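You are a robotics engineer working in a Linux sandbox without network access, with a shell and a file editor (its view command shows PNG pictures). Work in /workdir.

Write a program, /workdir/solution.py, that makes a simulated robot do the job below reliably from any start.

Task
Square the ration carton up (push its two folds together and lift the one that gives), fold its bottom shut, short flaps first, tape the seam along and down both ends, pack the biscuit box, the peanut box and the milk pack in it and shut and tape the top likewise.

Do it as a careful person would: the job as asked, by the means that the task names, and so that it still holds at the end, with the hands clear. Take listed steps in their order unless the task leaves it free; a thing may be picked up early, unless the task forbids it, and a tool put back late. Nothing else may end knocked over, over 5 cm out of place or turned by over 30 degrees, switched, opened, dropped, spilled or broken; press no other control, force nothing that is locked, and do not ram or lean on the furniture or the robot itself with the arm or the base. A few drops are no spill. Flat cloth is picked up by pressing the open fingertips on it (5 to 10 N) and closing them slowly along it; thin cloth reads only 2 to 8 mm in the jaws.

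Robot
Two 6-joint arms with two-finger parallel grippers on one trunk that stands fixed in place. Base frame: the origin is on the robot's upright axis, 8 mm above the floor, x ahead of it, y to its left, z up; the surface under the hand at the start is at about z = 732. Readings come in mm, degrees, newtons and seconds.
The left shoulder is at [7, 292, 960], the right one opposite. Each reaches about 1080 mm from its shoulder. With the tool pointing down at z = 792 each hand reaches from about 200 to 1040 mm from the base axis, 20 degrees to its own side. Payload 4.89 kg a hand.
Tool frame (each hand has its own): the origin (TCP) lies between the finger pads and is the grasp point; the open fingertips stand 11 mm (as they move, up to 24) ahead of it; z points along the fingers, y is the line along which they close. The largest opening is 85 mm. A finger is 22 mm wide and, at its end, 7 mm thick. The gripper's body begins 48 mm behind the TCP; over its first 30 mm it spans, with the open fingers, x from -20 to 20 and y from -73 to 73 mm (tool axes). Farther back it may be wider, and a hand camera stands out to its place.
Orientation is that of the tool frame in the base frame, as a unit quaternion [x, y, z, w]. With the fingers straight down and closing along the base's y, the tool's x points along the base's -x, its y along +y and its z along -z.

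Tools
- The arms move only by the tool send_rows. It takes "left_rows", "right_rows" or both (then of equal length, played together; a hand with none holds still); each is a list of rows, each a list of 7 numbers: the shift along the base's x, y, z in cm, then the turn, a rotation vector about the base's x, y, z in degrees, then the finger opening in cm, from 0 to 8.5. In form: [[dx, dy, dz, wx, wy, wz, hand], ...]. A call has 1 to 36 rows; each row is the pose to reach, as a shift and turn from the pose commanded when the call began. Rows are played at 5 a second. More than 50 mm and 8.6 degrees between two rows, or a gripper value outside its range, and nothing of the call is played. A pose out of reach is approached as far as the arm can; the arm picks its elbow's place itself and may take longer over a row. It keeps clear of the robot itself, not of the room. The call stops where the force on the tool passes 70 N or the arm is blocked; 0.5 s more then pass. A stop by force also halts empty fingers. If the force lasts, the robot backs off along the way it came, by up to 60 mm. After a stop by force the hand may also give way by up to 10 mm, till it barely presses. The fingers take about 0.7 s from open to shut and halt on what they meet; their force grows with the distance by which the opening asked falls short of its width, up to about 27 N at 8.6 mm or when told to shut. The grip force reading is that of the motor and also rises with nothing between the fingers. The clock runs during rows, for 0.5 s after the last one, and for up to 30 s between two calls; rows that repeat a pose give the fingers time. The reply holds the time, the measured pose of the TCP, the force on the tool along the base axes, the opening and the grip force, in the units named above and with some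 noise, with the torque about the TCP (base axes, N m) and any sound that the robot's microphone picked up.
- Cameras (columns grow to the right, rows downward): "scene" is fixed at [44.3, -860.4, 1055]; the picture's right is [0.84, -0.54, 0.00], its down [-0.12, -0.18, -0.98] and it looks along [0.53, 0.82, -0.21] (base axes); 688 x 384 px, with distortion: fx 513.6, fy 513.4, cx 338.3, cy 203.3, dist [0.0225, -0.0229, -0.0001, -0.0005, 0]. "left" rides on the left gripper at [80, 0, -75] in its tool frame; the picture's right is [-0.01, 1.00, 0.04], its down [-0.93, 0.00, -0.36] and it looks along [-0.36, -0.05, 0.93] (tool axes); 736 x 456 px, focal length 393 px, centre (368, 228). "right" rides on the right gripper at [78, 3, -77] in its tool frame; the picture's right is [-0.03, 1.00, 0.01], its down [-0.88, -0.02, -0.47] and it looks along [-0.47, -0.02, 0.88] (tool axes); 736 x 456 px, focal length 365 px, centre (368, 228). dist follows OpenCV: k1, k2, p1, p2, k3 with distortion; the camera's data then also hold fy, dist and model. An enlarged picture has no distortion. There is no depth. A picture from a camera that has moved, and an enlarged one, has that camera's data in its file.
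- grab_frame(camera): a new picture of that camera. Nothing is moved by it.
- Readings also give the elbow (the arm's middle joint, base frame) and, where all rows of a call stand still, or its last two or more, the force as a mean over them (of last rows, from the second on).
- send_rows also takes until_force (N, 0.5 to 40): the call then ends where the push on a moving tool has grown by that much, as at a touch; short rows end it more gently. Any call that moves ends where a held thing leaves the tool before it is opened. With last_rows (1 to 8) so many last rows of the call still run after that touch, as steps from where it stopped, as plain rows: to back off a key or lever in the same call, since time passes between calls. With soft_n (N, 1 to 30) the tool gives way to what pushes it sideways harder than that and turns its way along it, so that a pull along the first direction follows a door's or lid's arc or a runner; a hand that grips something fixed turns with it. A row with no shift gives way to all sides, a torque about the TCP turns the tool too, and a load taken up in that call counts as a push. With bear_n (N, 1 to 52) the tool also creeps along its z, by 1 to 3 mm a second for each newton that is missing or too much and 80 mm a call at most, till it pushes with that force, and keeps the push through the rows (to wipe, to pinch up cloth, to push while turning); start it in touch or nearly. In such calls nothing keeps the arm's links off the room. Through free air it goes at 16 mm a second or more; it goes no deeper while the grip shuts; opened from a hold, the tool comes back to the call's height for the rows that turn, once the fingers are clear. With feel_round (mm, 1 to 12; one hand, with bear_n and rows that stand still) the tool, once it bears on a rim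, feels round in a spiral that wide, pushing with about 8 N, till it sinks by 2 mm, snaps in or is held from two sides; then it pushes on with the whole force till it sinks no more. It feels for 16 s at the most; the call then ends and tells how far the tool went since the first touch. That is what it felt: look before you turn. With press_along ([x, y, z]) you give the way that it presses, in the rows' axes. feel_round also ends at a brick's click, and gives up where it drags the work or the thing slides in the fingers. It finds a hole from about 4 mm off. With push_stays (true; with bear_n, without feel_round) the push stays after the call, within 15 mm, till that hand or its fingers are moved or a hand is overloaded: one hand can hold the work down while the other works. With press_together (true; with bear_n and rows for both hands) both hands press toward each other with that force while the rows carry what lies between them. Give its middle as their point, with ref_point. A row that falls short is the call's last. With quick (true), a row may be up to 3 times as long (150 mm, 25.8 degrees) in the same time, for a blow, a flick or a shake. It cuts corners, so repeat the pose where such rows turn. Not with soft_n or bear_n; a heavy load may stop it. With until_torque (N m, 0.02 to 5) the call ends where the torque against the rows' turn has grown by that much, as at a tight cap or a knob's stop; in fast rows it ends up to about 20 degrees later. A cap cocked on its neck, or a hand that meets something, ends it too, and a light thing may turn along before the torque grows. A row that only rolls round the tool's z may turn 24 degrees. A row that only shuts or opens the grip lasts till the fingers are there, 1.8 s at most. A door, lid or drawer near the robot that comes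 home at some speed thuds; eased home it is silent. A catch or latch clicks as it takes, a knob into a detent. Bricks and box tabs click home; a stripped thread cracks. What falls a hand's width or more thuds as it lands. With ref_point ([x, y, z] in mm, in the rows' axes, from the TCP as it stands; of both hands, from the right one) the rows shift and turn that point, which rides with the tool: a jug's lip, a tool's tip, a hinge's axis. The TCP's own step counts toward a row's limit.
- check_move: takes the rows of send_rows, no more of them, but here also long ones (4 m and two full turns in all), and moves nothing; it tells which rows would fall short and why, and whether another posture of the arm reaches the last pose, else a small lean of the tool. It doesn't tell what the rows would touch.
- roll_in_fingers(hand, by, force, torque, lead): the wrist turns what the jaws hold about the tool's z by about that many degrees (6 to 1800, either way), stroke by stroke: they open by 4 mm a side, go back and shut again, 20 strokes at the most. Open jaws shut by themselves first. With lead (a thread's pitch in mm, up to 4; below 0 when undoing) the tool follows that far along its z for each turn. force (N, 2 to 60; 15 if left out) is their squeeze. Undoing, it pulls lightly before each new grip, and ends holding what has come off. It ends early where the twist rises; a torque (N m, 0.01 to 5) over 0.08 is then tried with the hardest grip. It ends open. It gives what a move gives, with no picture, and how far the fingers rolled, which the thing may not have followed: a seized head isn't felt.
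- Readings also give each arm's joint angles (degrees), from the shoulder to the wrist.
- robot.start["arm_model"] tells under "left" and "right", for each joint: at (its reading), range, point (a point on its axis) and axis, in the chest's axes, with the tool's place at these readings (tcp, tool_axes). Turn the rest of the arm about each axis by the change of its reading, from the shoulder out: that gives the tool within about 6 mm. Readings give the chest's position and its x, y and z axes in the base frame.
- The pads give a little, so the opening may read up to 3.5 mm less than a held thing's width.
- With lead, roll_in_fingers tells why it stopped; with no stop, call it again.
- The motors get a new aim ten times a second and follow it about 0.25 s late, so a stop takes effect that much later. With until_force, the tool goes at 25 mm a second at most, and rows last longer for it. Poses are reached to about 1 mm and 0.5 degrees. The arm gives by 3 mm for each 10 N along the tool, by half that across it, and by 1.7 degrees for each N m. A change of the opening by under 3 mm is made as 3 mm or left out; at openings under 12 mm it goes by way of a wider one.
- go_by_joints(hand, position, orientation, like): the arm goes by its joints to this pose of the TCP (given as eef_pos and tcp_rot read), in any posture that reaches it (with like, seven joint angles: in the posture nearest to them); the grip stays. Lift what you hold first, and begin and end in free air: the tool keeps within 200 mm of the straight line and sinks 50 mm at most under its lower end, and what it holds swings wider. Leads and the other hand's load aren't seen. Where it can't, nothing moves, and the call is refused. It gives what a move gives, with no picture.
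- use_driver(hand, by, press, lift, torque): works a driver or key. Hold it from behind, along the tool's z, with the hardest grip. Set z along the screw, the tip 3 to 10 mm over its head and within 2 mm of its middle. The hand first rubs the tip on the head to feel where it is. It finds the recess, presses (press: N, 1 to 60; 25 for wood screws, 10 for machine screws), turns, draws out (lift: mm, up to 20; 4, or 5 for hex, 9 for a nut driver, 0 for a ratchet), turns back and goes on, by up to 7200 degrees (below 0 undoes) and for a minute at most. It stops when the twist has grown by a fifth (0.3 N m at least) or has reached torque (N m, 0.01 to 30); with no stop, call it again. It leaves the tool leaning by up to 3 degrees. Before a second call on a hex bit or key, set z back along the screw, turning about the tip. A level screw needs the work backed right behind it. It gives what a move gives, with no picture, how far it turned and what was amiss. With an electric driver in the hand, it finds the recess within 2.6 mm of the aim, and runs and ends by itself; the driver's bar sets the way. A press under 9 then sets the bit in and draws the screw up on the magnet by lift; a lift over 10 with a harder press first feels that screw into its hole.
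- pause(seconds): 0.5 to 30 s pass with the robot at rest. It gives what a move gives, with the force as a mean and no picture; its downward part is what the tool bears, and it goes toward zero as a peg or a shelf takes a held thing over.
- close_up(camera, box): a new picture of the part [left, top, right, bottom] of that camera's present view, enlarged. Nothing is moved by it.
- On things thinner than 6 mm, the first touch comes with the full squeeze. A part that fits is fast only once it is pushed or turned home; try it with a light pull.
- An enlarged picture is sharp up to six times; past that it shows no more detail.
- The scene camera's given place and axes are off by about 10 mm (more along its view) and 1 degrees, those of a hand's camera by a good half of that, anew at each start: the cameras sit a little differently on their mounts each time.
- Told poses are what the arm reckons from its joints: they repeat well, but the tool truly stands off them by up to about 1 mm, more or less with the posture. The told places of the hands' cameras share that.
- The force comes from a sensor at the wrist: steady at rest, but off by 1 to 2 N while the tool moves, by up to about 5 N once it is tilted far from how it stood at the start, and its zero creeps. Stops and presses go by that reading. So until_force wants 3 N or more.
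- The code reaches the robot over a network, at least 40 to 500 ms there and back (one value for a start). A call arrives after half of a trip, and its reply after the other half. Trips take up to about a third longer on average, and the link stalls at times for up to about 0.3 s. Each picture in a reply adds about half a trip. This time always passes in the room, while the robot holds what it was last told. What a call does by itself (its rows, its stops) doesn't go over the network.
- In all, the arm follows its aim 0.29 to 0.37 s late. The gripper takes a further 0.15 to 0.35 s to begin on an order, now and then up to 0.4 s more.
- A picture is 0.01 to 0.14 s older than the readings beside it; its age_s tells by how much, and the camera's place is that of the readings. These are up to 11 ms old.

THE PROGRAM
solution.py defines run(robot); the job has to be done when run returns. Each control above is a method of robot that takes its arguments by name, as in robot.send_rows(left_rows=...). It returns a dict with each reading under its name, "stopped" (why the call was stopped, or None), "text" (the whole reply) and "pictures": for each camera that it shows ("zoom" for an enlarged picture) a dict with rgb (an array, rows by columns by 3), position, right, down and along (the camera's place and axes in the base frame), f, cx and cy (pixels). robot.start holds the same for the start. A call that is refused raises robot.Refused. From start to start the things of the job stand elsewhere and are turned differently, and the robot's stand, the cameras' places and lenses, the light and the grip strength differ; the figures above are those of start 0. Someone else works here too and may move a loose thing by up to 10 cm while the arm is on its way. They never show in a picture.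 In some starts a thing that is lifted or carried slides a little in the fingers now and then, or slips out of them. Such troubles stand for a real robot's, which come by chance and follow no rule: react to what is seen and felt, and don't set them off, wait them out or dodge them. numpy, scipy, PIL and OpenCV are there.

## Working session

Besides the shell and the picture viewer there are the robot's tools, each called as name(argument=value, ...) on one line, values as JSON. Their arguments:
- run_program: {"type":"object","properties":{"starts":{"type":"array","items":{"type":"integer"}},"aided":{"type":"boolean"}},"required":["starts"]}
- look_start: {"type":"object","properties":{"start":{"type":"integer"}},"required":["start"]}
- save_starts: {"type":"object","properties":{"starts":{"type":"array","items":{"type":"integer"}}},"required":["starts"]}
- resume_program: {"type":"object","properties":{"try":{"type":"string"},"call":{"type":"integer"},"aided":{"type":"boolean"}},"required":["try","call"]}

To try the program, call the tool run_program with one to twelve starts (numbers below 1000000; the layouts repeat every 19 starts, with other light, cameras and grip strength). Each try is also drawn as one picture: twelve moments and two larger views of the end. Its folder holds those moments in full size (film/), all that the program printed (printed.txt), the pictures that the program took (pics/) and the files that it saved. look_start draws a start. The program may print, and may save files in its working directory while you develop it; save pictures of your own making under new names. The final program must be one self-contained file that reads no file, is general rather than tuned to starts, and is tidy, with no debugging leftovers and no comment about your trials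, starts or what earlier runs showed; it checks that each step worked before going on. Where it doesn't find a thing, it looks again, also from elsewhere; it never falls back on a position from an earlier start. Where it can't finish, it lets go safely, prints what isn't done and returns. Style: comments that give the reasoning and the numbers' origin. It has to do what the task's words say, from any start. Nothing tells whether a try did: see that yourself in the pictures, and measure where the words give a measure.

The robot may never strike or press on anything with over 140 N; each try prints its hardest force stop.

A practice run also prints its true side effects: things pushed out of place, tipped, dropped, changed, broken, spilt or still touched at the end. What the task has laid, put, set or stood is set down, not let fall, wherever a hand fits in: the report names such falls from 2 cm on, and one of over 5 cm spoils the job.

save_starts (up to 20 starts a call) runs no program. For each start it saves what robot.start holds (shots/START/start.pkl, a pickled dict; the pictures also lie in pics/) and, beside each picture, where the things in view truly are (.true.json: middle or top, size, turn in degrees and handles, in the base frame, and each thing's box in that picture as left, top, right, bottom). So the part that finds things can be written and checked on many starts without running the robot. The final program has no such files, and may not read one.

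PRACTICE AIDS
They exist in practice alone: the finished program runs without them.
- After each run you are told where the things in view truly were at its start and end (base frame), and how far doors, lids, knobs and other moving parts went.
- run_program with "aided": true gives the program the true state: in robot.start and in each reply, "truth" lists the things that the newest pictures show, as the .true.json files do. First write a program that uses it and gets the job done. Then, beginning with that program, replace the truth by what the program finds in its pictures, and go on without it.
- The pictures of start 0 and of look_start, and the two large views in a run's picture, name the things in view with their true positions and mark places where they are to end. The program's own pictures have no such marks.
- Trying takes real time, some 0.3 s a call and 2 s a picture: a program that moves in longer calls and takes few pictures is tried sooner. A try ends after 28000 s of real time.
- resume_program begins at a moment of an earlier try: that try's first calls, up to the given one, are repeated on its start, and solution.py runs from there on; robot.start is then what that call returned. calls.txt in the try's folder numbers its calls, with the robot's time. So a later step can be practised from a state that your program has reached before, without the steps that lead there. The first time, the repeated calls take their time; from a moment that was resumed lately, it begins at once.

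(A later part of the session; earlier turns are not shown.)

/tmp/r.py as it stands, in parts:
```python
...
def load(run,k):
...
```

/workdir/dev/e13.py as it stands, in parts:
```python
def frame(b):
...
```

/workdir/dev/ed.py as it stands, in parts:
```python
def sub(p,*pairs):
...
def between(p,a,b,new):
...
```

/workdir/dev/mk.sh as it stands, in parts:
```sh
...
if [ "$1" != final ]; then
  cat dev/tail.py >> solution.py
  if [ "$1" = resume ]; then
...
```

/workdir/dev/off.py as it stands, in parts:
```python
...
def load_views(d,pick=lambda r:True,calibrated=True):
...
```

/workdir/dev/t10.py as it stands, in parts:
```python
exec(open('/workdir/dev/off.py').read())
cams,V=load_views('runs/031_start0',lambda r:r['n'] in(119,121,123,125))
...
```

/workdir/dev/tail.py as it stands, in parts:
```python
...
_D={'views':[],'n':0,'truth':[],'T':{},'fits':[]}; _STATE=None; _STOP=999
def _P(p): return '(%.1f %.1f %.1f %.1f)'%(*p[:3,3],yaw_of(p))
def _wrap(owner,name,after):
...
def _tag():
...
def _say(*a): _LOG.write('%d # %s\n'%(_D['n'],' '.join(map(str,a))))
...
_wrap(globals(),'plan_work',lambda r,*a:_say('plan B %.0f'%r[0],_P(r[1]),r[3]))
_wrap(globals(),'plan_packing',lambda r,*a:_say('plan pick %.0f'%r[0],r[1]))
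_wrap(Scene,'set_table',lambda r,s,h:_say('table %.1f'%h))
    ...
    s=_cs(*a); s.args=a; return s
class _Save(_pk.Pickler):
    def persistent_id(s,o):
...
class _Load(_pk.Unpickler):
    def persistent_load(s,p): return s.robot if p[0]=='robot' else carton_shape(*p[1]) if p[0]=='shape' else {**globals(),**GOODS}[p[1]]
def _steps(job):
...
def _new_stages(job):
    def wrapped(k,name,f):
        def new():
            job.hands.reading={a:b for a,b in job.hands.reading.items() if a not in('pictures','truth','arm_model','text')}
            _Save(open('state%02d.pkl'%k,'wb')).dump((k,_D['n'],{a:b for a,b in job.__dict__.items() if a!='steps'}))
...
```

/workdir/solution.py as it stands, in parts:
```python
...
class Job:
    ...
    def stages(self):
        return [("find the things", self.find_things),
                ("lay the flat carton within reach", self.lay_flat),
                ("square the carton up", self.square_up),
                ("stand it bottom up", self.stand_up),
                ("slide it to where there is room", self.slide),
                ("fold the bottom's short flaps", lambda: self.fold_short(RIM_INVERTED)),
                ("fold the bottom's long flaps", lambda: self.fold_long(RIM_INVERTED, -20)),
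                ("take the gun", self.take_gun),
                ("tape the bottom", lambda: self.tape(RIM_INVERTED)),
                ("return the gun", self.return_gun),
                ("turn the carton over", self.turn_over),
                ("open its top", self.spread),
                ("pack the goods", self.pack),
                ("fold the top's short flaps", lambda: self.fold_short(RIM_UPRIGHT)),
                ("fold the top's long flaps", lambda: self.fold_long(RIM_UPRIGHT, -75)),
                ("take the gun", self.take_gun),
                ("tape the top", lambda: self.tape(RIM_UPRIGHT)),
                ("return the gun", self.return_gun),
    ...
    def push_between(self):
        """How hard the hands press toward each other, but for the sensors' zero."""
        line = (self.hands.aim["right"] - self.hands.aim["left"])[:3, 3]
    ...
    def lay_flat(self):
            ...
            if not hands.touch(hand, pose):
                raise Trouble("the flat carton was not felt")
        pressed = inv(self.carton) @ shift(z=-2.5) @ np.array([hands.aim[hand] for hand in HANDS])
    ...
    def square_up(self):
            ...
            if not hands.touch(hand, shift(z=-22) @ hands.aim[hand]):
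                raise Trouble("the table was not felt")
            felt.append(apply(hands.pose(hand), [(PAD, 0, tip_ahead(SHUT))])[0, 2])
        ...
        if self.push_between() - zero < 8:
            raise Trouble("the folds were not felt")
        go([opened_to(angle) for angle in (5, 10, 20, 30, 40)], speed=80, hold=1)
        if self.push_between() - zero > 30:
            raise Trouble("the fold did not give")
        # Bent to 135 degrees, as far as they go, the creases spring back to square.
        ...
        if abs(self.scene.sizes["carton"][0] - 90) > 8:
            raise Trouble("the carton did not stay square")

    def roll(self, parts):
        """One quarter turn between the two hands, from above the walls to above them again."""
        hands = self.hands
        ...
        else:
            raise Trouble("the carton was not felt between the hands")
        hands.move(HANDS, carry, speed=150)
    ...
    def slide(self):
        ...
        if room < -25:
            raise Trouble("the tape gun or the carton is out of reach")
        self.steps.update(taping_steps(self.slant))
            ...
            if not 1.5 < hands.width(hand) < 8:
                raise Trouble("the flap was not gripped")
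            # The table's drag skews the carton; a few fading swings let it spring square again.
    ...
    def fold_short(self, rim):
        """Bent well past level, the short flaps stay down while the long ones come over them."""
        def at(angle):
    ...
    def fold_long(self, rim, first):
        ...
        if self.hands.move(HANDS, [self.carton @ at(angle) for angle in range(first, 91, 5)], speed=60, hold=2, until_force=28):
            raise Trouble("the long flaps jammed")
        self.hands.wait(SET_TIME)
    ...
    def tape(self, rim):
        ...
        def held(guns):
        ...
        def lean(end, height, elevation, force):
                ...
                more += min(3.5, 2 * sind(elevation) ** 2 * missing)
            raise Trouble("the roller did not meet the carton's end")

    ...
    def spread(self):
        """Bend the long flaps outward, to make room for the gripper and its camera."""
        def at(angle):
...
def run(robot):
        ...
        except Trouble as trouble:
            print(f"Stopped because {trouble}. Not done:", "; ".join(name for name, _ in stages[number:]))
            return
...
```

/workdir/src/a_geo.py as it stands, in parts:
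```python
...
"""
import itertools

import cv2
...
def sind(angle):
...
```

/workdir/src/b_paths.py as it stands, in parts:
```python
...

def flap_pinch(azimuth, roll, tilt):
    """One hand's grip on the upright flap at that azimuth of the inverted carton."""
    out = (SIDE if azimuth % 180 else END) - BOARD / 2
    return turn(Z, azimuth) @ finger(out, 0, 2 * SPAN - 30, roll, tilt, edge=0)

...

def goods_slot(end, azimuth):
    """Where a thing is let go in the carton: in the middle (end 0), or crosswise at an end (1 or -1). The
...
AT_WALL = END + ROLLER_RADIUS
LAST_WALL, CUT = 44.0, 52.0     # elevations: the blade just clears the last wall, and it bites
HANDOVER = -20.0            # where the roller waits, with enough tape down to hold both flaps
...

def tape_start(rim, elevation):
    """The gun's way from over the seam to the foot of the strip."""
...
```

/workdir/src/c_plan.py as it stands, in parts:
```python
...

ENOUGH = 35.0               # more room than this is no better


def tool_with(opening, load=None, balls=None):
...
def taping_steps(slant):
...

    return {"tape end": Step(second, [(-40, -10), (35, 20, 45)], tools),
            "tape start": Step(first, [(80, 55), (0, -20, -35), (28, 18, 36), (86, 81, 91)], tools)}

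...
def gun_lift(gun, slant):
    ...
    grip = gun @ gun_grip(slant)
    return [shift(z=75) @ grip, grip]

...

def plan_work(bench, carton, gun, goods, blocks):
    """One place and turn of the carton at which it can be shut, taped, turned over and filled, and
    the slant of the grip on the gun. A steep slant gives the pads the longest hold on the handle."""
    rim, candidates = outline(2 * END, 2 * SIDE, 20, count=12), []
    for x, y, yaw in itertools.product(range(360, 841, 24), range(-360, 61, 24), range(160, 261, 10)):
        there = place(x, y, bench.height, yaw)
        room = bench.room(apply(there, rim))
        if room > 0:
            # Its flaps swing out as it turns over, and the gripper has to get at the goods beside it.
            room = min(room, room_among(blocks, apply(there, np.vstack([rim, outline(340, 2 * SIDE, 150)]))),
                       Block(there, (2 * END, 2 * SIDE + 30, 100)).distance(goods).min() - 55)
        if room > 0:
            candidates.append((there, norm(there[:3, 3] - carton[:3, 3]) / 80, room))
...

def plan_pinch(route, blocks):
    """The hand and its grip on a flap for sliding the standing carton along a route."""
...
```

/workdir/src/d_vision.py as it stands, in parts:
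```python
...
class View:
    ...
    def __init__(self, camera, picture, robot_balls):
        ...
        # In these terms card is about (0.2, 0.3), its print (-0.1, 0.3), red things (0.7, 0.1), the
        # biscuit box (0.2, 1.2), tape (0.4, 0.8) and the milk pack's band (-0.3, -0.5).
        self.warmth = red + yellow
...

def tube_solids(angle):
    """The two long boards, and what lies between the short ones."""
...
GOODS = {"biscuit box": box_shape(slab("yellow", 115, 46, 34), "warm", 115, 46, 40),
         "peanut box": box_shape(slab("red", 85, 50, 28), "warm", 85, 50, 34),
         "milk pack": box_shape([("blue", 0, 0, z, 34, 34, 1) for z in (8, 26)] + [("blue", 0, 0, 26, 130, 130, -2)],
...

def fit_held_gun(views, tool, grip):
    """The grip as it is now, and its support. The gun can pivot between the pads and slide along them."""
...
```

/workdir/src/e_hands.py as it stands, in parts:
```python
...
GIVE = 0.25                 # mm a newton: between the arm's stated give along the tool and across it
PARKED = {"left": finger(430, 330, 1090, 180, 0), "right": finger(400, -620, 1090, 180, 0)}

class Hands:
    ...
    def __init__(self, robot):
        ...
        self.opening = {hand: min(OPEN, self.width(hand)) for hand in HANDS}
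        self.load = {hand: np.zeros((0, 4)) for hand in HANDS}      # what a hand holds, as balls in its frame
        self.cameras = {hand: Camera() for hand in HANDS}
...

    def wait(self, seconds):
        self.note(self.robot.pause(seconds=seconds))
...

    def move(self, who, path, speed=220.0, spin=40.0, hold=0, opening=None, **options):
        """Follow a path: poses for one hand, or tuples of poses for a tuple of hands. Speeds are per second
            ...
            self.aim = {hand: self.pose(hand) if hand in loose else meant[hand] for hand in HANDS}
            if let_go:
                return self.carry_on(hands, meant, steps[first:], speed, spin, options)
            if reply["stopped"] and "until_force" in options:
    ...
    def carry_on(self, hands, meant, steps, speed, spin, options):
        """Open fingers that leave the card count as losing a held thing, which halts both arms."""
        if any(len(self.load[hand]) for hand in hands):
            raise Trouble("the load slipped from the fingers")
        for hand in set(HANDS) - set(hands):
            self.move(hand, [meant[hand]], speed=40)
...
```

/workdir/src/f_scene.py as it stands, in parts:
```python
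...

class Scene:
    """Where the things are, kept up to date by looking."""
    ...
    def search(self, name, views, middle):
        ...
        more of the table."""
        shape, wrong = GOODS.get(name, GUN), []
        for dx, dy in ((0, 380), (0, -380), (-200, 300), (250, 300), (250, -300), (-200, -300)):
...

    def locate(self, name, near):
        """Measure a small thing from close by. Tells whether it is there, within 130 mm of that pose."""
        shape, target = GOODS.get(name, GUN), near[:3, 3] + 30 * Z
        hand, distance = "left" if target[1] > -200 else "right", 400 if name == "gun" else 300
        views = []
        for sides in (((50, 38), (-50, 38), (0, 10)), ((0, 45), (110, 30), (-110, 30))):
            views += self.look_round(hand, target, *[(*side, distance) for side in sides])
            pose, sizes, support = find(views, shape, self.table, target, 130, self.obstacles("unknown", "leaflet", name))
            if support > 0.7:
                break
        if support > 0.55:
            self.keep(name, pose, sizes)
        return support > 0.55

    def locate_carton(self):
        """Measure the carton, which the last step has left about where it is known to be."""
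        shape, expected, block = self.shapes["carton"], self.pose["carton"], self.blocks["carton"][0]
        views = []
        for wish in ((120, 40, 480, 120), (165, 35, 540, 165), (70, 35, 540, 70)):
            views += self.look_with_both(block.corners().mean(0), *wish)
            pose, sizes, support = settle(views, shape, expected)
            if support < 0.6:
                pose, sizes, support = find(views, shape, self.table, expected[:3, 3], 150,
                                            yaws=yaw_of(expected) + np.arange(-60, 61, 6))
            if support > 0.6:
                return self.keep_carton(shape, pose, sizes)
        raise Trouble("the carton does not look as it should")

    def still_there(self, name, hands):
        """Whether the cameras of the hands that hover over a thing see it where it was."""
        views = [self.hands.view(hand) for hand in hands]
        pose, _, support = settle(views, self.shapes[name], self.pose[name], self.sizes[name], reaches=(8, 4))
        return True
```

View /workdir/dev/m.png

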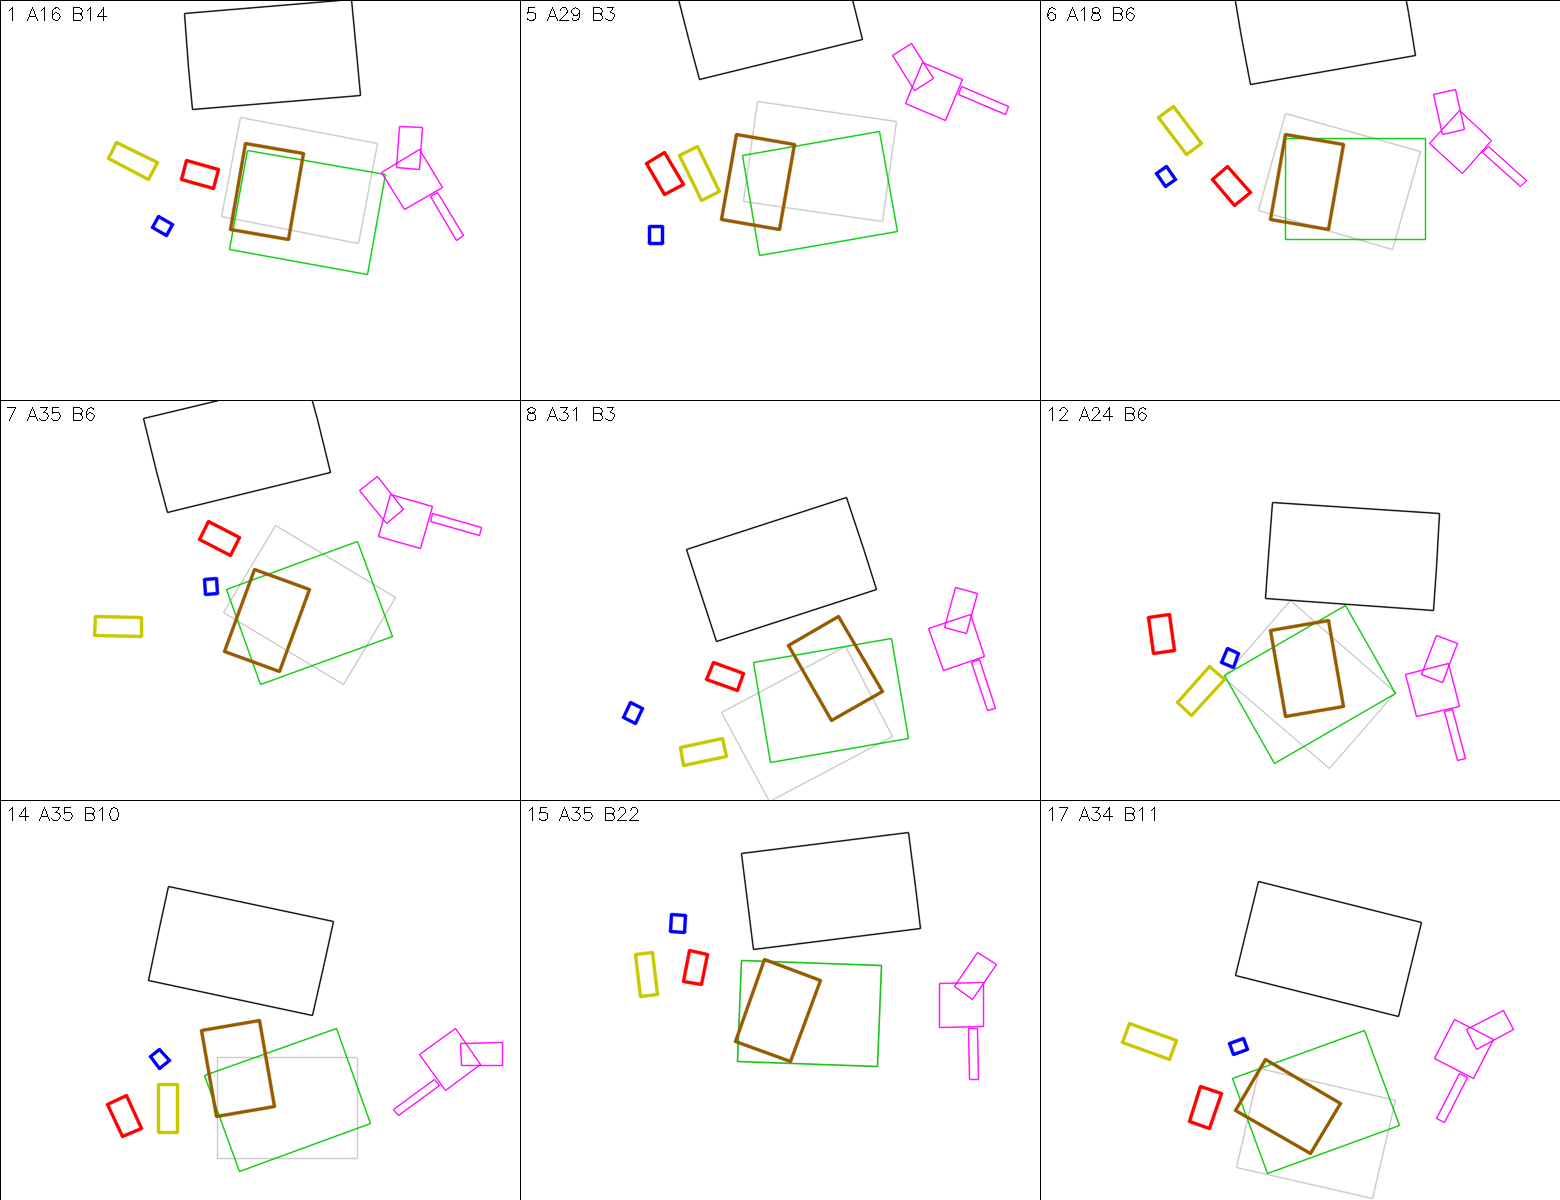

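```bash
cd /workdir && cat > src/g_job.py <<'EOF'
# -------------------------------------------------------------------------------------- the job

SET_TIME = 10.0             # a crease held for that long keeps about 60 % of its bend
TRIES = 4


class Job:
    def __init__(self, robot):
        self.hands = Hands(robot)
        self.scene = Scene(self.hands)
        self.steps = closing_steps()
        self.bench = self.order = self.slant = self.work_place = self.turning = None
        self.held = None            # the name of what a hand holds, that hand, and its pose in the thing's frame

    def stages(self):
        return [("find the things", self.find_things),
                ("square the carton up", self.square_up),
                ("stand it bottom up", self.stand_up),
                ("slide it to where there is room", self.slide_to_work),
                ("fold the bottom's short flaps", lambda: self.fold_short(RIM_INVERTED)),
                ("fold the bottom's long flaps", lambda: self.fold_long(RIM_INVERTED)),
                ("tape the bottom", lambda: self.tape(RIM_INVERTED)),
                ("tip the carton onto its end", self.tip_over),
                ("set it upright", self.set_upright),
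                ("slide it clear of the goods", self.slide_aside),
                ("open its top", self.spread),
                ("pack the biscuit box", lambda: self.pack("biscuit box")),
                ("pack the peanut box", lambda: self.pack("peanut box")),
                ("pack the milk pack", lambda: self.pack("milk pack")),
                ("slide the carton back", self.slide_back),
                ("fold the top's short flaps", lambda: self.fold_short(RIM_UPRIGHT)),
                ("fold the top's long flaps", lambda: self.fold_long(RIM_UPRIGHT)),
                ("tape the top", lambda: self.tape(RIM_UPRIGHT)),
                ("take the hands away", lambda: self.scene.travel(PARKED))]

    def persist(self, stage):
        """After a mishap, let go, see how the carton stands and begin the stage anew."""
        for attempt in range(TRIES):
            try:
                if attempt and self.bench:
                    self.scene.locate_carton()
                return stage()
            except Trouble as trouble:
                print(f"Letting go, because {trouble}.")
                self.let_go()
                if attempt == TRIES - 1:
                    raise

    def let_go(self):
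        """Take the hands apart and up out of the work, and put back what is held."""
        hands, scene = self.hands, self.scene
        line = (hands.aim["right"] - hands.aim["left"])[:3, 3] * (1, 1, 0)
        apart = [shift(*side * line / norm(line)) @ hands.aim[hand] for hand, side in zip(HANDS, (-20, 20))]
        with contextlib.suppress(Trouble):
            if self.held and not len(hands.load[self.held[1]]):
                self.held = None
            for hand in HANDS:
                if hands.width(hand) > hands.opening[hand] + 1 and not len(hands.load[hand]):
                    hands.grip(hand, hands.width(hand) + 16)
            if all(pose[2, 3] < scene.table + 220 for pose in apart):
                hands.move(HANDS, [apart], speed=60)
            for hand in HANDS:
                balls = hands.tool(hand)
                rise = scene.table + 2 * SPAN + 15 - (apply(hands.aim[hand], balls[:, :3])[:, 2] - balls[:, 3]).min()
                if rise > 0:
                    with contextlib.suppress(Trouble):
                        hands.move(hand, [shift(z=rise) @ hands.aim[hand]], speed=100)
            if self.held:
                self.put_back()
            scene.travel(PARKED)

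    @property
    def carton(self):
        return self.scene.pose["carton"]

    def way(self, step):
        return self.steps[step].best(self.carton, self.scene.obstacles("carton"))[1]

    def hover(self, name, goals, opening=SHUT):
        """Bring the hands to the poses that goals() gives for a thing, and see that it has stayed meanwhile."""
        scene, wanted = self.scene, 0.3 if name == "carton" else 0.5
        for _ in range(3):
            scene.travel(goals(), opening=opening)
            support, before = scene.still_there(name, [hand for hand, pose in goals().items() if pose is not PARKED[hand]]), scene.pose[name]
            if support > wanted:
                return
            scene.find_again(name)
            if norm((scene.pose[name] - before)[:3, 3]) > 8 or abs(wrap(yaw_of(scene.pose[name]) - yaw_of(before))) > 5:
                break
            wanted = support - 0.12     # it is there, and only shows poorly from so near
        raise Trouble(f"the {name} has moved")

    def hover_both(self, poses, opening=SHUT):
        self.hover("carton", lambda: dict(zip(HANDS, self.carton @ poses())), opening)

    def push_between(self):
        """How hard the hands press toward each other, but for the sensors' zero."""
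        line = (self.hands.aim["right"] - self.hands.aim["left"])[:3, 3]
        return (self.hands.force("right") - self.hands.force("left")) @ line / norm(line) / 2

    # Erecting

    def find_things(self):
        self.scene.survey()
        self.scene.locate_carton()
        self.bench = self.scene.bench()

    def drag_flat(self, route):
        hands = self.hands
        grip = plan_drag(route, self.scene.obstacles("carton"))
        self.hover_both(lambda: shift(z=70) @ grip)
        hands.move(HANDS, [self.carton @ shift(z=12) @ grip], speed=120)
        for hand, pose in zip(HANDS, self.carton @ shift(z=-8) @ grip):
            if not hands.touch(hand, pose):
                raise Trouble("the flat carton was not felt")
        pressed = inv(self.carton) @ shift(z=-2.5) @ np.array([hands.aim[hand] for hand in HANDS])
        hands.move(HANDS, [self.carton @ pressed], hold=1)
        hands.move(HANDS, [pose @ pressed for pose, in refine([[pose] for pose in route], 20, 4)], speed=100, hold=1)
        hands.move(HANDS, [route[-1] @ shift(z=50) @ pressed], speed=120)
        self.scene.keep_carton(FLAT, route[-1])
        self.scene.locate_carton()

    def square_up(self):
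        hands = self.hands
        self.order = 1 if self.carton[1, 0] < 0 else -1
        self.steps.update(erecting_steps(self.order))
        route = plan_erecting(self.bench, self.carton, self.order, self.scene.obstacles("carton"))[2]["slide"]
        if route:
            self.drag_flat(route)
        aside = shift(y=self.way("square")[0])
        self.hover_both(lambda: aside @ fold_grip(-14, 70)[::self.order])

        # The fingers' edges have to meet the folds to a millimetre, so each hand feels for the table.
        hands.move(HANDS, [self.carton @ aside @ fold_grip(-14, 8)[::self.order]], speed=100, hold=1)
        felt = []
        for hand in HANDS:
            if not hands.touch(hand, shift(z=-22) @ hands.aim[hand]):
                raise Trouble("the table was not felt")
            felt.append(apply(hands.pose(hand), [(PAD, 0, tip_ahead(SHUT))])[0, 2])
        if np.ptp(felt) > 4.5:
            raise Trouble("a finger came down on something")
        self.scene.set_table(np.mean(felt))
        self.bench.height = self.scene.table
        own = np.array([shift(z=height - np.mean(felt)) for height in felt])

        def go(path, **options):
            hands.move(HANDS, own @ self.carton @ aside @ np.array(path)[:, ::self.order], **options)

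        go([fold_grip(-12), fold_grip(-4)], speed=50, hold=1)
        zero = self.push_between()
        go([fold_grip(9)], speed=15, hold=1)
        if self.push_between() - zero < 8:
            raise Trouble("the folds were not felt")
        go([opened_to(angle) for angle in (5, 10, 20, 30, 40)], speed=80, hold=1)
        if self.push_between() - zero > 30:
            raise Trouble("the fold did not give")
        # Bent to 135 degrees, as far as they go, the creases spring back to square.
        go([opened_to(angle) for angle in (*range(50, 131, 10), 135)], speed=80, hold=2)
        hands.wait(SET_TIME)
        go([opened_to(angle) for angle in (125, 115, 105, 95, 88)] + off_folds(), speed=80)
        self.scene.keep_carton(TUBE, self.carton)
        self.scene.locate_carton(FLAT)
        if self.scene.shapes["carton"] is FLAT or abs(self.scene.sizes["carton"][0] - 90) > 12:
            raise Trouble("the carton did not stay square")

    # Moving the carton

    def roll(self, parts, outcome):
        """One quarter turn between the two hands, from above the walls to above them again."""
        hands, scene, before = self.hands, self.scene, self.scene.shapes["carton"]
        self.hover_both(lambda: parts[0][0], SQUEEZE_OPENING)
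        approach, squeeze, carry, lower, leave = [self.carton @ np.array(part) for part in parts]
        hands.move(HANDS, approach, speed=120, hold=2)
        zero = self.push_between()
        line = (squeeze[0, 1] - squeeze[0, 0])[:3, 3]
        tighter = np.array([shift(*side * line / norm(line)) for side in (1.5, -1.5)])
        for _ in range(5):
            hands.move(HANDS, squeeze, speed=50, hold=2)
            if self.push_between() - zero > 10:
                break
            squeeze, carry, lower = tighter @ squeeze, tighter @ carry, tighter @ lower
        else:
            raise Trouble("the carton was not felt between the hands")
        try:
            hands.move(HANDS, carry, speed=150, carrying=True)
            hands.move(HANDS, lower, speed=30, hold=1)
            hands.move(HANDS, leave, speed=60)
        except Trouble:             # it may have fallen either way
            self.let_go()
        scene.keep_carton(outcome, self.carton)
        scene.locate_carton(before)
        if scene.shapes["carton"] is before:
            raise Trouble("the carton did not turn")

    def stand_up(self):
        parts = quarter_turn(END, TUBE_PROFILE, -1, *self.way("stand"))
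        self.roll([np.array(part)[:, ::self.order] for part in parts], carton_shape(RIM_INVERTED, 0, 0))

    def tip_over(self):
        self.turning = self.way("over")
        self.roll(turn_over_parts(0, *self.turning), on_end_shape(self.turning[0]))

    def set_upright(self):
        self.roll(turn_over_parts(1, *self.turning), carton_shape(RIM_UPRIGHT, 0, 0))

    def pull(self, route, rim):
        """Slide the standing carton along a route by one of its upright flaps."""
        if not route:
            return
        hands, scene = self.hands, self.scene
        hand, pinch = plan_pinch(route, rim, scene.obstacles("carton"))
        self.hover("carton", lambda: {**PARKED, hand: self.carton @ shift(z=60) @ pinch}, 40)
        hands.move(hand, [self.carton @ pinch], speed=100)
        hands.grip(hand, SHUT)
        if not 1.5 < hands.width(hand) < 8:
            raise Trouble("the flap was not gripped")
        # The table's drag skews an untaped carton; a few fading swings let it spring square again.
        turned = wrap(yaw_of(route[2]) - yaw_of(route[0]))
        swings = [route[-1] @ turn(Z, np.sign(turned) * angle) for angle in (12, -9, 6, -3, 0) if abs(turned) > 30]
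        hands.move(hand, [pose @ pinch for pose, in refine([[pose] for pose in route + swings], 20, 8)], speed=90, hold=2)
        hands.grip(hand, 40)
        hands.move(hand, [route[-1] @ shift(z=60) @ pinch], speed=120)
        scene.keep_carton(scene.shapes["carton"], route[-1])
        scene.locate_carton()
        off = inv(route[-1]) @ self.carton
        if norm(off[:3, 3]) > 25 or abs(yaw_of(off)) > 12:
            raise Trouble("the carton did not follow the hand")

    def slide_to_work(self):
        scene = self.scene
        for name in ("gun", *GOODS):
            scene.glance(name)
        room, _, ways, self.slant = plan_work(self.bench, self.carton, scene.pose["gun"], scene.obstacles("carton"))
        if room < -25:
            raise Trouble("the tape gun or the carton is out of reach")
        self.steps.update(taping_steps(self.slant))
        self.pull(ways["slide"], RIM_INVERTED)
        # Its two ends are alike; from here on x is the one that points toward the robot.
        self.work_place = self.carton @ turn(Z, 180 * (abs(wrap(yaw_of(self.carton) - 210)) > 90))
        scene.keep_carton(scene.shapes["carton"], self.work_place, (scene.sizes["carton"][0], 0, 0, 0, 0))

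    def slide_aside(self):
        scene = self.scene
        goods = [(scene.blocks[name][0], SLOTS[name]) for name in GOODS]
        self.pull(plan_filling(self.bench, self.carton, goods, scene.obstacles("carton")), RIM_UPRIGHT)

    def slide_back(self):
        if norm((self.carton - self.work_place)[:3, 3]) > 14 or abs(yaw_of(inv(self.work_place) @ self.carton)) > 7:
            slide = Slide(self.carton, CARTON_FOOT, 360)
            self.pull(slide.best(self.work_place, self.scene.obstacles("carton"))[1], RIM_UPRIGHT)

    # Folding

    def fold_short(self, rim):
        """Bent well past level, the short flaps stay down while the long ones come over them."""
        def at(angle):
            return np.array(short_flaps_at(rim, angle, *way))

        way = self.way("short")
        self.hover_both(lambda: shift(z=45) @ at(-15))
        self.hands.move(HANDS, [self.carton @ at(angle) for angle in (-15, *range(0, 141, 10), 147)], speed=60, hold=2)
        self.hands.wait(SET_TIME)
        self.hands.move(HANDS, self.carton @ np.array([at(130), at(100), at(75), shift(z=90) @ at(75)]), speed=100)
        self.scene.keep_carton(carton_shape(rim, 88, self.scene.shapes["carton"].sizes[-1]), self.carton)
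        self.scene.locate_carton()

    def fold_long(self, rim):
        def at(angle):
            return np.array(long_flaps_at(rim, angle, *way))

        way, first = self.way("long"), -20 if rim == RIM_INVERTED else -75
        self.hover_both(lambda: shift(z=45 + FLAP * (1 - cosd(first))) @ at(first))
        if self.hands.move(HANDS, [self.carton @ at(angle) for angle in range(first, 91, 5)], speed=60, hold=2, until_force=28):
            raise Trouble("the long flaps jammed")
        self.hands.wait(SET_TIME)
        self.hands.move(HANDS, self.carton @ np.array([at(80), at(60), at(40), at(25), shift(z=50) @ at(25)]), speed=100)
        self.scene.keep_carton(carton_shape(rim, 90, 52), self.carton)
        self.scene.locate_carton()

    def spread(self):
        """Bend the long flaps outward, to make room for the gripper and its camera."""
        def at(angle):
            return np.array(spread_at(angle, *way))

        way = self.way("spread")
        self.hover_both(lambda: shift(z=50) @ at(-25))
        self.hands.move(HANDS, [self.carton @ at(angle) for angle in (-25, *range(0, 91, 10))], speed=60, hold=2)
        self.hands.wait(SET_TIME)
        self.hands.move(HANDS, self.carton @ np.array([at(70), at(50), at(30), shift(z=60) @ at(30)]), speed=100)
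        self.scene.keep_carton(carton_shape(RIM_UPRIGHT, 0, -52), self.carton)
        self.scene.locate_carton()

    # Handling the gun and the goods

    def take(self, name, hand, grip, width, margin, balls):
        """Grip a thing of that width, the fingers open by a margin more. Its balls are in its own frame."""
        hands, scene = self.hands, self.scene
        self.hover(name, lambda: {**PARKED, hand: shift(z=OVER[name == "gun"]) @ scene.pose[name] @ grip}, width + margin)
        if hands.move(hand, [scene.pose[name] @ grip], speed=25, hold=2, until_force=5):
            raise Trouble(f"the fingers came down on the {name}")
        # The gun needs the full force; the light boxes get only as much as takes up the pads' give.
        hands.grip(hand, SHUT if name == "gun" else width - 7)
        if not hands.opening[hand] + 0.7 < hands.width(hand) or abs(hands.width(hand) - width) > 6:
            raise Trouble(f"the {name} was not gripped")
        self.held = (name, hand, grip)
        hands.load[hand] = np.c_[apply(inv(grip), balls[:, :3]), balls[:, 3]]
        del scene.blocks[name]

    def release(self, margin):
        hand, self.held = self.held[1], None
        self.hands.load[hand] = NOTHING
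        self.hands.grip(hand, self.hands.width(hand) + margin)

    def put_back(self):
        hands, scene, (name, hand, grip) = self.hands, self.scene, self.held
        on = scene.pose[name] @ grip
        if name == "gun":
            path = shift(z=5) @ np.array(gun_raising(scene.pose[name], grip, scene.obstacles())[::-1])
        else:
            path = [shift(z=130) @ on, shift(z=25) @ on]
        scene.travel({**PARKED, hand: path[0]})
        hands.move(hand, path, speed=120, spin=30)
        hands.touch(hand, shift(z=-10) @ on, 5)
        self.release(28 if name == "gun" else 18)
        hands.move(hand, [shift(z=OVER[name == "gun"]) @ on], speed=120)
        scene.keep(name, scene.pose[name], scene.sizes[name])

    def pack(self, name):
        hands, scene = self.hands, self.scene
        scene.find_again(name)
        size = scene.sizes[name]
        _, hand, grip, placing = plan_packing(scene.blocks[name][0], SLOTS[name], self.carton, scene.obstacles(name))
        balls = np.array([(x * size[0] / 3, 0, 25, 32) for x in (-1, 0, 1)])
        self.take(name, hand, grip, abs(grip[:2, 1]) @ size[:2], 16, balls)
        hands.move(hand, [shift(z=130) @ hands.aim[hand]], speed=120)
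        placing = self.carton @ placing
        scene.travel({hand: shift(z=215) @ placing})
        hands.move(hand, [shift(z=150) @ placing], speed=80)
        if hands.move(hand, [shift(z=22) @ placing], speed=25, until_force=4.5):
            raise Trouble(f"the {name} caught on its way in")
        if not hands.touch(hand, shift(z=-20) @ placing):
            raise Trouble(f"the {name} did not meet the carton's floor")
        self.release(18)
        hands.move(hand, [shift(z=215) @ placing], speed=100)
        scene.locate_carton()

    # Taping

    def tape(self, rim):
        hands, scene = self.hands, self.scene
        scene.find_again("gun")
        grip = gun_grip(self.slant)
        self.take("gun", "right", grip, HANDLE_SIZE[1], 29, GUN_BALLS)
        hands.move("right", gun_raising(scene.pose["gun"], grip, scene.obstacles()), spin=42)

        # The roller has to run within 10 mm of the seam, so the other camera sees how the gun sits now.
        way, yaw = self.way("tape start"), yaw_of(self.carton)
        scene.travel({**PARKED, "right": shift(z=30) @ self.carton @ tape_start(rim, way[-1])[0] @ grip})
        roll = apply(hands.pose("right") @ inv(grip), [(40, -20, 28)])[0]
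        views = [scene.look(left=(roll, (yaw + side, 65, 290, yaw + side)))[0] for side in (-45, -5)]
        self.held = ("gun", "right", fit_held_gun(views, hands.pose("right"), grip)[0])

        heard = self.run_tape(rim, *way)
        self.put_back()
        scene.locate_carton()
        for part, seen, unwound in zip(("far end", "seam", "near end"), scene.tape_seen(rim), heard):
            if not (unwound if seen is None else seen):
                raise Trouble(f"tape is missing on the {part}")

    def run_tape(self, rim, along, azimuth, tilt, elevation):
        """Lay one strip up the far end, along the seam and down the near end, and cut it. Tells for each
        of the three whether tape was heard to unwind."""
        hands, scene, carton, top, grip = self.hands, self.scene, self.carton, top_of(rim), self.held[2]
        ahead, width, heard = carton[:3, 0], hands.width("right"), []

        def at(*guns):
            return [carton @ gun @ grip for gun in guns]

        def onward(forward, up=0.0):
            return [shift(*forward * ahead + up * Z) @ hands.aim["right"]]

        def lean(end, height, elevation):
            zero = hands.force("right")
            hands.move("right", at(gun_on(end, height, elevation)), speed=30, hold=3)
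            if end * (hands.force("right") - zero) @ ahead < 2.5:
                raise Trouble("the roller did not meet the carton's end")

        def check():
            if hands.width("right") > width + 4:
                raise Trouble("the roller caught on an edge")

        # The left hand holds both long flaps down, until enough tape is laid to do that.
        scene.travel({"left": carton @ straddle(rim, along, azimuth, tilt, -75)}, opening=OPEN)
        hands.move("left", [carton @ straddle(rim, along, azimuth, tilt, 12)], speed=60, hold=2)
        hands.move("right", at(*tape_start(rim, elevation)), speed=100, hold=3)
        hands.hear("rip")
        lean(-1, top - TAB, elevation)
        hands.move("right", onward(0, TAB - 4), speed=25)
        heard.append(hands.hear("rip") > 0)
        # Pressed down on the very edge the roller would slip back, so it clears that by a hair.
        hands.move("right", at(*[gun_at(x - END, top + z, elevation) for x, z in ((-2, 5), (0, 14), (6, 13), (13, 11))]),
                   speed=25, hold=2)
        check()
        hands.press("right", onward(0), ON_SEAM, -Z)
        hands.press("right", onward(HANDOVER + END - 13), ON_SEAM, -Z)
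        check()

        hands.move("left", [carton @ straddle(rim, along, azimuth, tilt, -50)], speed=60)
        scene.keep_carton(carton_shape(rim, 90, 90), carton)
        scene.travel({"left": PARKED["left"]})
        hands.press("right", onward(END - 13 - HANDOVER), ON_SEAM, -Z)
        hands.move("right", onward(22), speed=25)
        check()
        heard.append(hands.hear("rip") > 3)

        # The gun leans over for the near end only beyond the edge: leaning, it gives too much to get past it.
        hands.move("right", at(*[gun_at(AT_WALL + 6, top + 8, angle) for angle in np.linspace(elevation, LAST_WALL, 9)],
                               gun_at(AT_WALL + 6, top - 7, LAST_WALL)), speed=80)
        along, tilt = self.way("tape end")
        scene.travel({"left": carton @ steady(rim, along, tilt, -30)})
        hands.move("left", [carton @ steady(rim, along, tilt, 10)], speed=30, hold=3)
        lean(1, top - 7, LAST_WALL)
        hands.move("right", onward(0, 7 - TAB), speed=25, hold=2)
        check()
        heard.append(hands.hear("rip") > 0)
        hands.move("right", at(*[gun_on(1, top - TAB, angle, 5) for angle in np.linspace(LAST_WALL + 3, CUT, 3)]), speed=50, hold=2)
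        hands.move("right", at(*tape_end(rim)), speed=100)
        hands.move("left", [carton @ steady(rim, along, tilt, -40)], speed=60)
        return heard


def run(robot):
    job = Job(robot)
    stages = job.stages()
    for number, (_, stage) in enumerate(stages):
        try:
            job.persist(stage)
        except Trouble:
            print("Not done:", "; ".join(name for name, _ in stages[number:]))
            return
EOF
cat > /tmp/e.py <<'EOF'
exec(open('/workdir/dev/ed.py').read())
sub('src/a_geo.py','import itertools\n','import contextlib\nimport itertools\n')
between('src/b_paths.py','LAST_WALL, CUT =','def tape_start','''LAST_WALL, CUT = 44.0, 53.0     # elevations: the blade just clears the last wall, and it bites
HANDOVER = -20.0            # where the roller waits, with enough tape down to hold both flaps
ON_SEAM = 8.0               # the tape sticks from about 4 N on, and a moving sensor is off by up to 2 N


def gun_on(end, height, elevation, force=7.0):
    """Where to send the gun for its roller to bear on the far (-1) or the near (1) end wall. The roller is on
    a long lever: it gives by 2 mm a newton across the gun and by 0.25 along it. From about 6 N on the
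    fingers yield too, which takes up any error in the wall's place."""
    normal, axis = np.array([end, 0]), np.array([cosd(elevation), sind(elevation)])
    give = force * (2 * normal - 1.75 * (normal @ axis) * axis)
    return gun_at(*((end * AT_WALL, height) - give), elevation)


''')
sub('src/b_paths.py','''def flap_pinch(azimuth, roll, tilt):
    """One hand's grip on the upright flap at that azimuth of the inverted carton."""''','''def flap_pinch(rim, azimuth, roll, tilt):
    """One hand's grip on the upright flap at that azimuth."""''','finger(out, 0, 2 * SPAN - 30,','finger(out, 0, rim + FLAP - 30,',
'def goods_slot(end, azimuth):','''SLOTS = {"biscuit box": 1, "peanut box": -1, "milk pack": 0}     # the tall pack goes in last, between the boxes
OVER = (100.0, 75.0)        # how far over its grip a hand waits: for the goods, and for the gun


def goods_slot(end, azimuth):''')
sub('src/c_plan.py','def plan_work(bench, carton, gun, goods, blocks):','def plan_work(bench, carton, gun, blocks):',
'''    rim, candidates = outline(2 * END, 2 * SIDE, 20, count=12), []
''','''    rim, candidates = CARTON_FOOT, []
''','''        if room > 0:
            # Its flaps swing out as it turns over, and the gripper has to get at the goods beside it.
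            room = min(room, room_among(blocks, apply(there, np.vstack([rim, outline(340, 2 * SIDE, 150)]))),
                       Block(there, (2 * END, 2 * SIDE + 30, 100)).distance(goods).min() - 55)
''','''        if room > 0:            # its flaps swing out as it turns over
            room = min(room, room_among(blocks, apply(there, np.vstack([outline(2 * SPAN, 2 * SIDE, 20, 12), outline(340, 2 * SIDE, 150)]))))
''','it can be shut, taped, turned over and filled, and','it can be shut, taped and turned over, and',
'ENOUGH = 35.0               # more room than this is no better\n','ENOUGH = 35.0               # more room than this is no better\nCARTON_FOOT = outline(2 * END, 2 * SIDE, 20, count=12)\n',
'return [shift(z=75) @ grip, grip]','return [shift(z=OVER[1]) @ grip, grip]')
between('src/c_plan.py','def plan_pinch(','','''def plan_pinch(route, rim, blocks):
    """The hand and its grip on a flap for sliding the standing carton along a route. At the top, only
    the short flaps stay upright."""
    moves = inv(route[0]) @ np.array([pose for pose, in refine([[pose] for pose in route[:1] + route], 60, 20)])
    flaps = (90, 270, 0, 180) if rim == RIM_INVERTED else (0, 180)
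    _, hand, way = best_hand(lambda *option: moves @ flap_pinch(rim, *option), [flaps, (90, -90), (0, 25, -25)],
                             40, route[0], blocks)
    return hand, flap_pinch(rim, *way)


def plan_packing(thing, end, carton, blocks):
    """For one of the goods: the room, the hand, its grip in the thing's frame and its pose in the carton."""
    def in_carton(azimuth, pitch, offset, side):
        return goods_slot(end, side - azimuth) @ goods_grip(thing.size, azimuth, pitch, offset)

    def path(*option):
        taking, placing = inv(carton) @ thing.pose @ goods_grip(thing.size, *option[:3]), in_carton(*option)
        return [taking, shift(z=60) @ taking, shift(z=130) @ taking, shift(z=215) @ placing]

    choices = [(0, 180), (14,), (8,)] if thing.size[2] < 60 else [(0, 180, 90, 270), (0, 15, 28), (0,)]
    room, hand, way = best_hand(path, choices + [(90, -90)], np.median(thing.size) + 8, carton, blocks)
    return room, hand, goods_grip(thing.size, *way[:3]), in_carton(*way)


class Picking:
    """The step of taking one of the goods from beside the opened carton."""

    def __init__(self, thing, end):
        self.thing, self.end = thing, end

    def best(self, frame, blocks):
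        # Low neighbours are as near wherever the carton stands, so they do not count here.
        tall = [block for block in blocks if block.size[2] > 60 and block is not self.thing]
        return plan_packing(self.thing, self.end, frame, tall + [Block(frame, (2 * END, 2 * SIDE + 112, 170))])[0], None


def plan_filling(bench, carton, goods, blocks):
    """The route, if any is needed, to where the gripper can get at all the goods beside the opened carton."""
    candidates = [(carton, 0, ENOUGH)]
    for dx, dy in itertools.product(range(-80, 81, 40), range(-160, 161, 40)):
        there = shift(dx, dy) @ carton
        candidates.append((there, 12 + np.hypot(dx, dy) / 20, bench.room(apply(there, CARTON_FOOT))))
    steps = {"slide": Slide(carton, CARTON_FOOT, 360), "spread": closing_steps()["spread"],
             **{end: Picking(thing, end) for thing, end in goods}}
    return choose(candidates, steps, blocks)[2]["slide"]


''')
sub('src/d_vision.py','def tube_solids(angle):','''def on_end_shape(way):
    """The taped carton after the first of the two quarter turns in that way."""
    pose = shift(z=END) @ turn(Y, -90 * way) @ shift(z=-HEIGHT / 2)
    solids = [(colour, apply(pose, corners)) for colour, corners in carton_shape(RIM_UPRIGHT, 0, 0).solids(90, 0, 0, 0, 0)]
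    length, middle = HEIGHT / 2 + SPAN, -way * FLAP / 2
    return Shape(slab("card", length, 2 * SIDE, 15, middle) + slab("card", length, 2 * SIDE, 2 * END, middle), lambda: solids, 360)


def tube_solids(angle):''')
sub('src/e_hands.py','''PARKED = {"left"''','''NOTHING = np.zeros((0, 4))
PARKED = {"left"''','''{hand: np.zeros((0, 4)) for hand in HANDS}      # what''','''dict.fromkeys(HANDS, NOTHING)       # what''',
'''    def wait(self, seconds):''','''    def hear(self, sound):
        """How often that sound came since the last time of asking."""
        count, self.heard = self.heard.count(sound), []
        return count

    def wait(self, seconds):''',
'hold=0, opening=None, **options):','hold=0, opening=None, carrying=False, **options):',
'''            if let_go:
                return''','''            for hand in HANDS:      # fingers that reach the opening asked hold nothing
                if len(self.load[hand]) and (let_go and f"({hand} hand)" in reply["text"] or self.width(hand) < self.opening[hand] + 0.3):
                    self.load[hand] = NOTHING
                    raise Trouble("the load slipped from the fingers")
            if let_go and carrying:
                raise Trouble("the carton slipped from the hands")
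            if let_go:
                return''',
'''        if any(len(self.load[hand]) for hand in hands):
            raise Trouble("the load slipped from the fingers")
''','')
between('src/f_scene.py','    def locate(self, name, near):','','''    def locate(self, name, near):
        """Measure a small thing from close by. Tells whether it is there, within 130 mm of that pose."""
        shape, target = self.shapes[name], near[:3, 3] + 30 * Z
        hand, distance = nearer_hand(target), 400 if name == "gun" else 300
        views, best = [], (None, None, 0)
        for sides in (((50, 38), (-50, 38), (0, 10)), ((0, 45), (110, 30), (-110, 30))):
            views += self.look_round(hand, target, *[(*side, distance) for side in sides])
            for some in {len(views), 3}:    # the newest views alone tell more if it was moved meanwhile
                found = find(views[-some:], shape, self.table, target, 130, self.obstacles("unknown", "leaflet", name))
                best = max(best, found, key=lambda result: result[2])
            if best[2] > 0.7:
                break
        if best[2] > 0.55:
            self.keep(name, *best[:2])
        return best[2] > 0.55

    def locate_carton(self, *others):
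        """Measure the carton, which the last step has left about as it is known to be, or in one of the other shapes."""
        expected, views = self.pose["carton"], []
        for wish in ((120, 40, 480, 120), (165, 35, 540, 165), (70, 35, 540, 70)):
            views += self.look_with_both(self.blocks["carton"][0].corners().mean(0), *wish)
            found = [(self.shapes["carton"], *settle(views, self.shapes["carton"], expected))]
            if found[0][3] < 0.6:
                yaws = yaw_of(expected) + np.arange(-60, 61, 6)
                found += [(shape, *find(views[-4:], shape, self.table, expected[:3, 3], 150, yaws=yaws))
                          for shape in (self.shapes["carton"], *others)]
            shape, pose, sizes, support = max(found, key=lambda result: result[3])
            if support > (0.6 if len(views) < 6 else 0.4):
                return self.keep_carton(shape, pose, sizes)
        raise Trouble("the carton does not look as it should")

    def find_again(self, name):
        if name == "carton":
            self.locate_carton()
        elif not self.locate(name, self.pose[name]):
            last = self.pose[name][:3, 3]
            self.search(name, self.look_round(nearer_hand(last), last, (30, 25, 520), (-30, 25, 520)), self.pose["carton"][:3, 3])

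    def still_there(self, name, hands):
        """How well the cameras of those hands, from where they are, see a thing in its known place."""
        views, shape, known = [self.hands.view(hand) for hand in hands], self.shapes[name], self.pose[name]
        pose, _, support = settle(views, shape, known, self.sizes[name], reaches=(8, 4))
        if name in GOODS:           # a box that has moved lengthwise still fits with its long edges
            elsewhere, _, better = find(views, shape, self.table, known[:3, 3], 110, self.obstacles("leaflet", name))
            pose = elsewhere if better > support + 0.05 else pose
        return support if norm((pose - known)[:3, 3]) < 9 else 0.0

    def glance(self, name):
        """See that a small thing is where it was, and find it again if not."""
        target = self.pose[name][:3, 3] + 30 * Z
        hand = nearer_hand(target)
        self.look_round(hand, target, (0, 25, 320))
        if self.still_there(name, [hand]) < 0.5:
            self.find_again(name)

    def tape_seen(self, rim):
        """For the far end, the seam and the near end: whether tape shows all along, or None where no camera can tell."""
        carton, top, yaw = self.pose["carton"], top_of(rim), yaw_of(self.pose["carton"])
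        views = [self.look(left=(apply(carton, [(end * END, 0, top - 20)])[0], (yaw + 90 - 90 * end, 45, 270, yaw - 60)))[0]
                 for end in (-1, 1)]
        down = top - np.linspace(12, 40, 5)
        return [strip_shows(views, carton, points, normal) for points, normal in (
            ([(-END, 0, z) for z in down], -X), ([(x, 0, top) for x in np.linspace(-95, 95, 20)], Z), ([(END, 0, z) for z in down], X))]


''')
sub('src/f_scene.py','''class Scene:''','''def nearer_hand(point):
    """The gun lies far out on the right; for all else the left arm has the freer side."""
    return "left" if point[1] > -200 else "right"


class Scene:''','shape, wrong = GOODS.get(name, GUN), []','shape, wrong = self.shapes[name], []')
sub('src/d_vision.py','def fit_held_gun(','''def strip_shows(views, carton, points, normal):
    """Whether a face of the carton is warmer in colour at those points than on both sides of the tape's
    width. None if no view shows that face. Glare can hide tape, so the best view counts."""
    grid = apply(carton, np.array(points)[:, None] + np.array([-48, -40, 40, 48, -15, -8, 8, 15])[:, None] * Y)
    contrast = np.full(len(points), -np.inf)
    for view in views:
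        rays, pixels = view.pose()[:3, 3] - grid.mean(1), view.project(grid)
        clear = (rays @ carton[:3, :3] @ normal > 0.25 * norm(rays, axis=1)) & (sample(view.free, pixels).min(1) > 0.99)
        warmth = sample(view.warmth, pixels)
        clear &= warmth[:, :4].mean(1) > 0.25
        contrast[clear] = np.maximum(contrast, warmth[:, 4:].mean(1) - warmth[:, :4].mean(1))[clear]
    shown = contrast[np.isfinite(contrast)]
    return np.mean(abs(shown) > 0.15) > 0.75 if len(shown) > len(points) / 2 else None


def fit_held_gun(''')
sub('dev/tail.py',"_wrap(globals(),'plan_packing',lambda r,*a:_say('plan pick %.0f'%r[0],r[1]))","""_wrap(globals(),'plan_packing',lambda r,*a:'best' in _tag() or _say('plan pick %.0f'%r[0],r[1]))
_wrap(globals(),'plan_filling',lambda r,*a:_say('plan C',_P(r[-1]) if r else 'stay'))
_wrap(Scene,'tape_seen',lambda r,*a:_say('tape seen',r))
_wrap(Job,'run_tape',lambda r,*a:_say('tape heard',r))
_wrap(Scene,'still_there',lambda r,s,n,h:_say('still',n,_tag(),'%.2f'%r))
_print=print
def print(*a,**k):
    _print(*a,**k)
    if '_LOG' in globals(): _say('PRINT',*a)""",
'''class _Save(''','''_oe=on_end_shape
def on_end_shape(*a):
    s=_oe(*a); s.args=a; return s
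class _Save(''',"carton_shape(*p[1]) if p[0]=='shape'","(carton_shape if len(p[1])>1 else on_end_shape)(*p[1]) if p[0]=='shape'",
"""            job.hands.reading={a:b for a,b in job.hands.reading.items()""","""            if _D.get('k')==k: return f()
            _D['k']=k
            job.hands.reading={a:b for a,b in job.hands.reading.items()""")
EOF
python3 /tmp/e.py && dev/mk.sh && cat > dev/t11.py <<'EOF'
exec(open('/workdir/dev/off.py').read())
import inspect
src=open('/workdir/src/d_vision.py').read(); i=src.index('def strip_shows'); exec(src[i:src.index('def fit_held')].replace("    shown = contrast","    print(np.round(contrast,2))\n    shown = contrast"))
for run in sys.argv[1:]:
    cams,V=load_views('runs/'+run,lambda r:'ends' in r['tag'] or 'tape_seen' in r['tag'])
    for k in range(0,len(V),2):
        views=V[k:k+2]; carton=views[0].r['known']['carton']; top=top_of(RIM_INVERTED if k==0 else RIM_UPRIGHT)
        down = top - np.linspace(12, 40, 5)
        print(run,[strip_shows(views, carton, points, normal) for points, normal in (
            ([(-END, 0, z) for z in down], -X), ([(x, 0, top) for x in np.linspace(-95, 95, 20)], Z), ([(END, 0, z) for z in down], X))])
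EOF
OMP_NUM_THREADS=1 python3 dev/t11.py 033_start0 035_start0
```

```text
[0.39 0.27 0.02 0.01 0.  ]
[0.82 0.85 0.86 0.89 0.88 0.85 0.85 0.83 0.81 0.78 0.72 0.65 0.6  0.52
 0.47 0.41 0.85 0.84 0.82 0.82]
[-0.   -0.02  0.03  0.03  0.02]
033_start0 [np.False_, np.True_, np.False_]
[0.48 0.37 0.02 0.   0.03]
[0.34 0.3  0.29 0.28 0.24 0.26 0.27 0.3  0.33 0.36 -inf -inf -inf -inf
 -inf -inf 0.76 0.76 0.75 0.75]
[0.02 0.02 0.01 0.02 0.03]
033_start0 [np.False_, np.True_, np.False_]
[-0.   -0.   -0.01  0.    0.01]
[0.85 0.88 0.89 0.88 0.9  0.88 0.87 0.86 0.83 0.78 0.72 0.64 0.59 0.52
 0.46 0.4  0.84 0.89 0.84 0.85]
[0.76 0.7  0.69 0.68 0.64]
035_start0 [np.False_, np.True_, np.True_]
```

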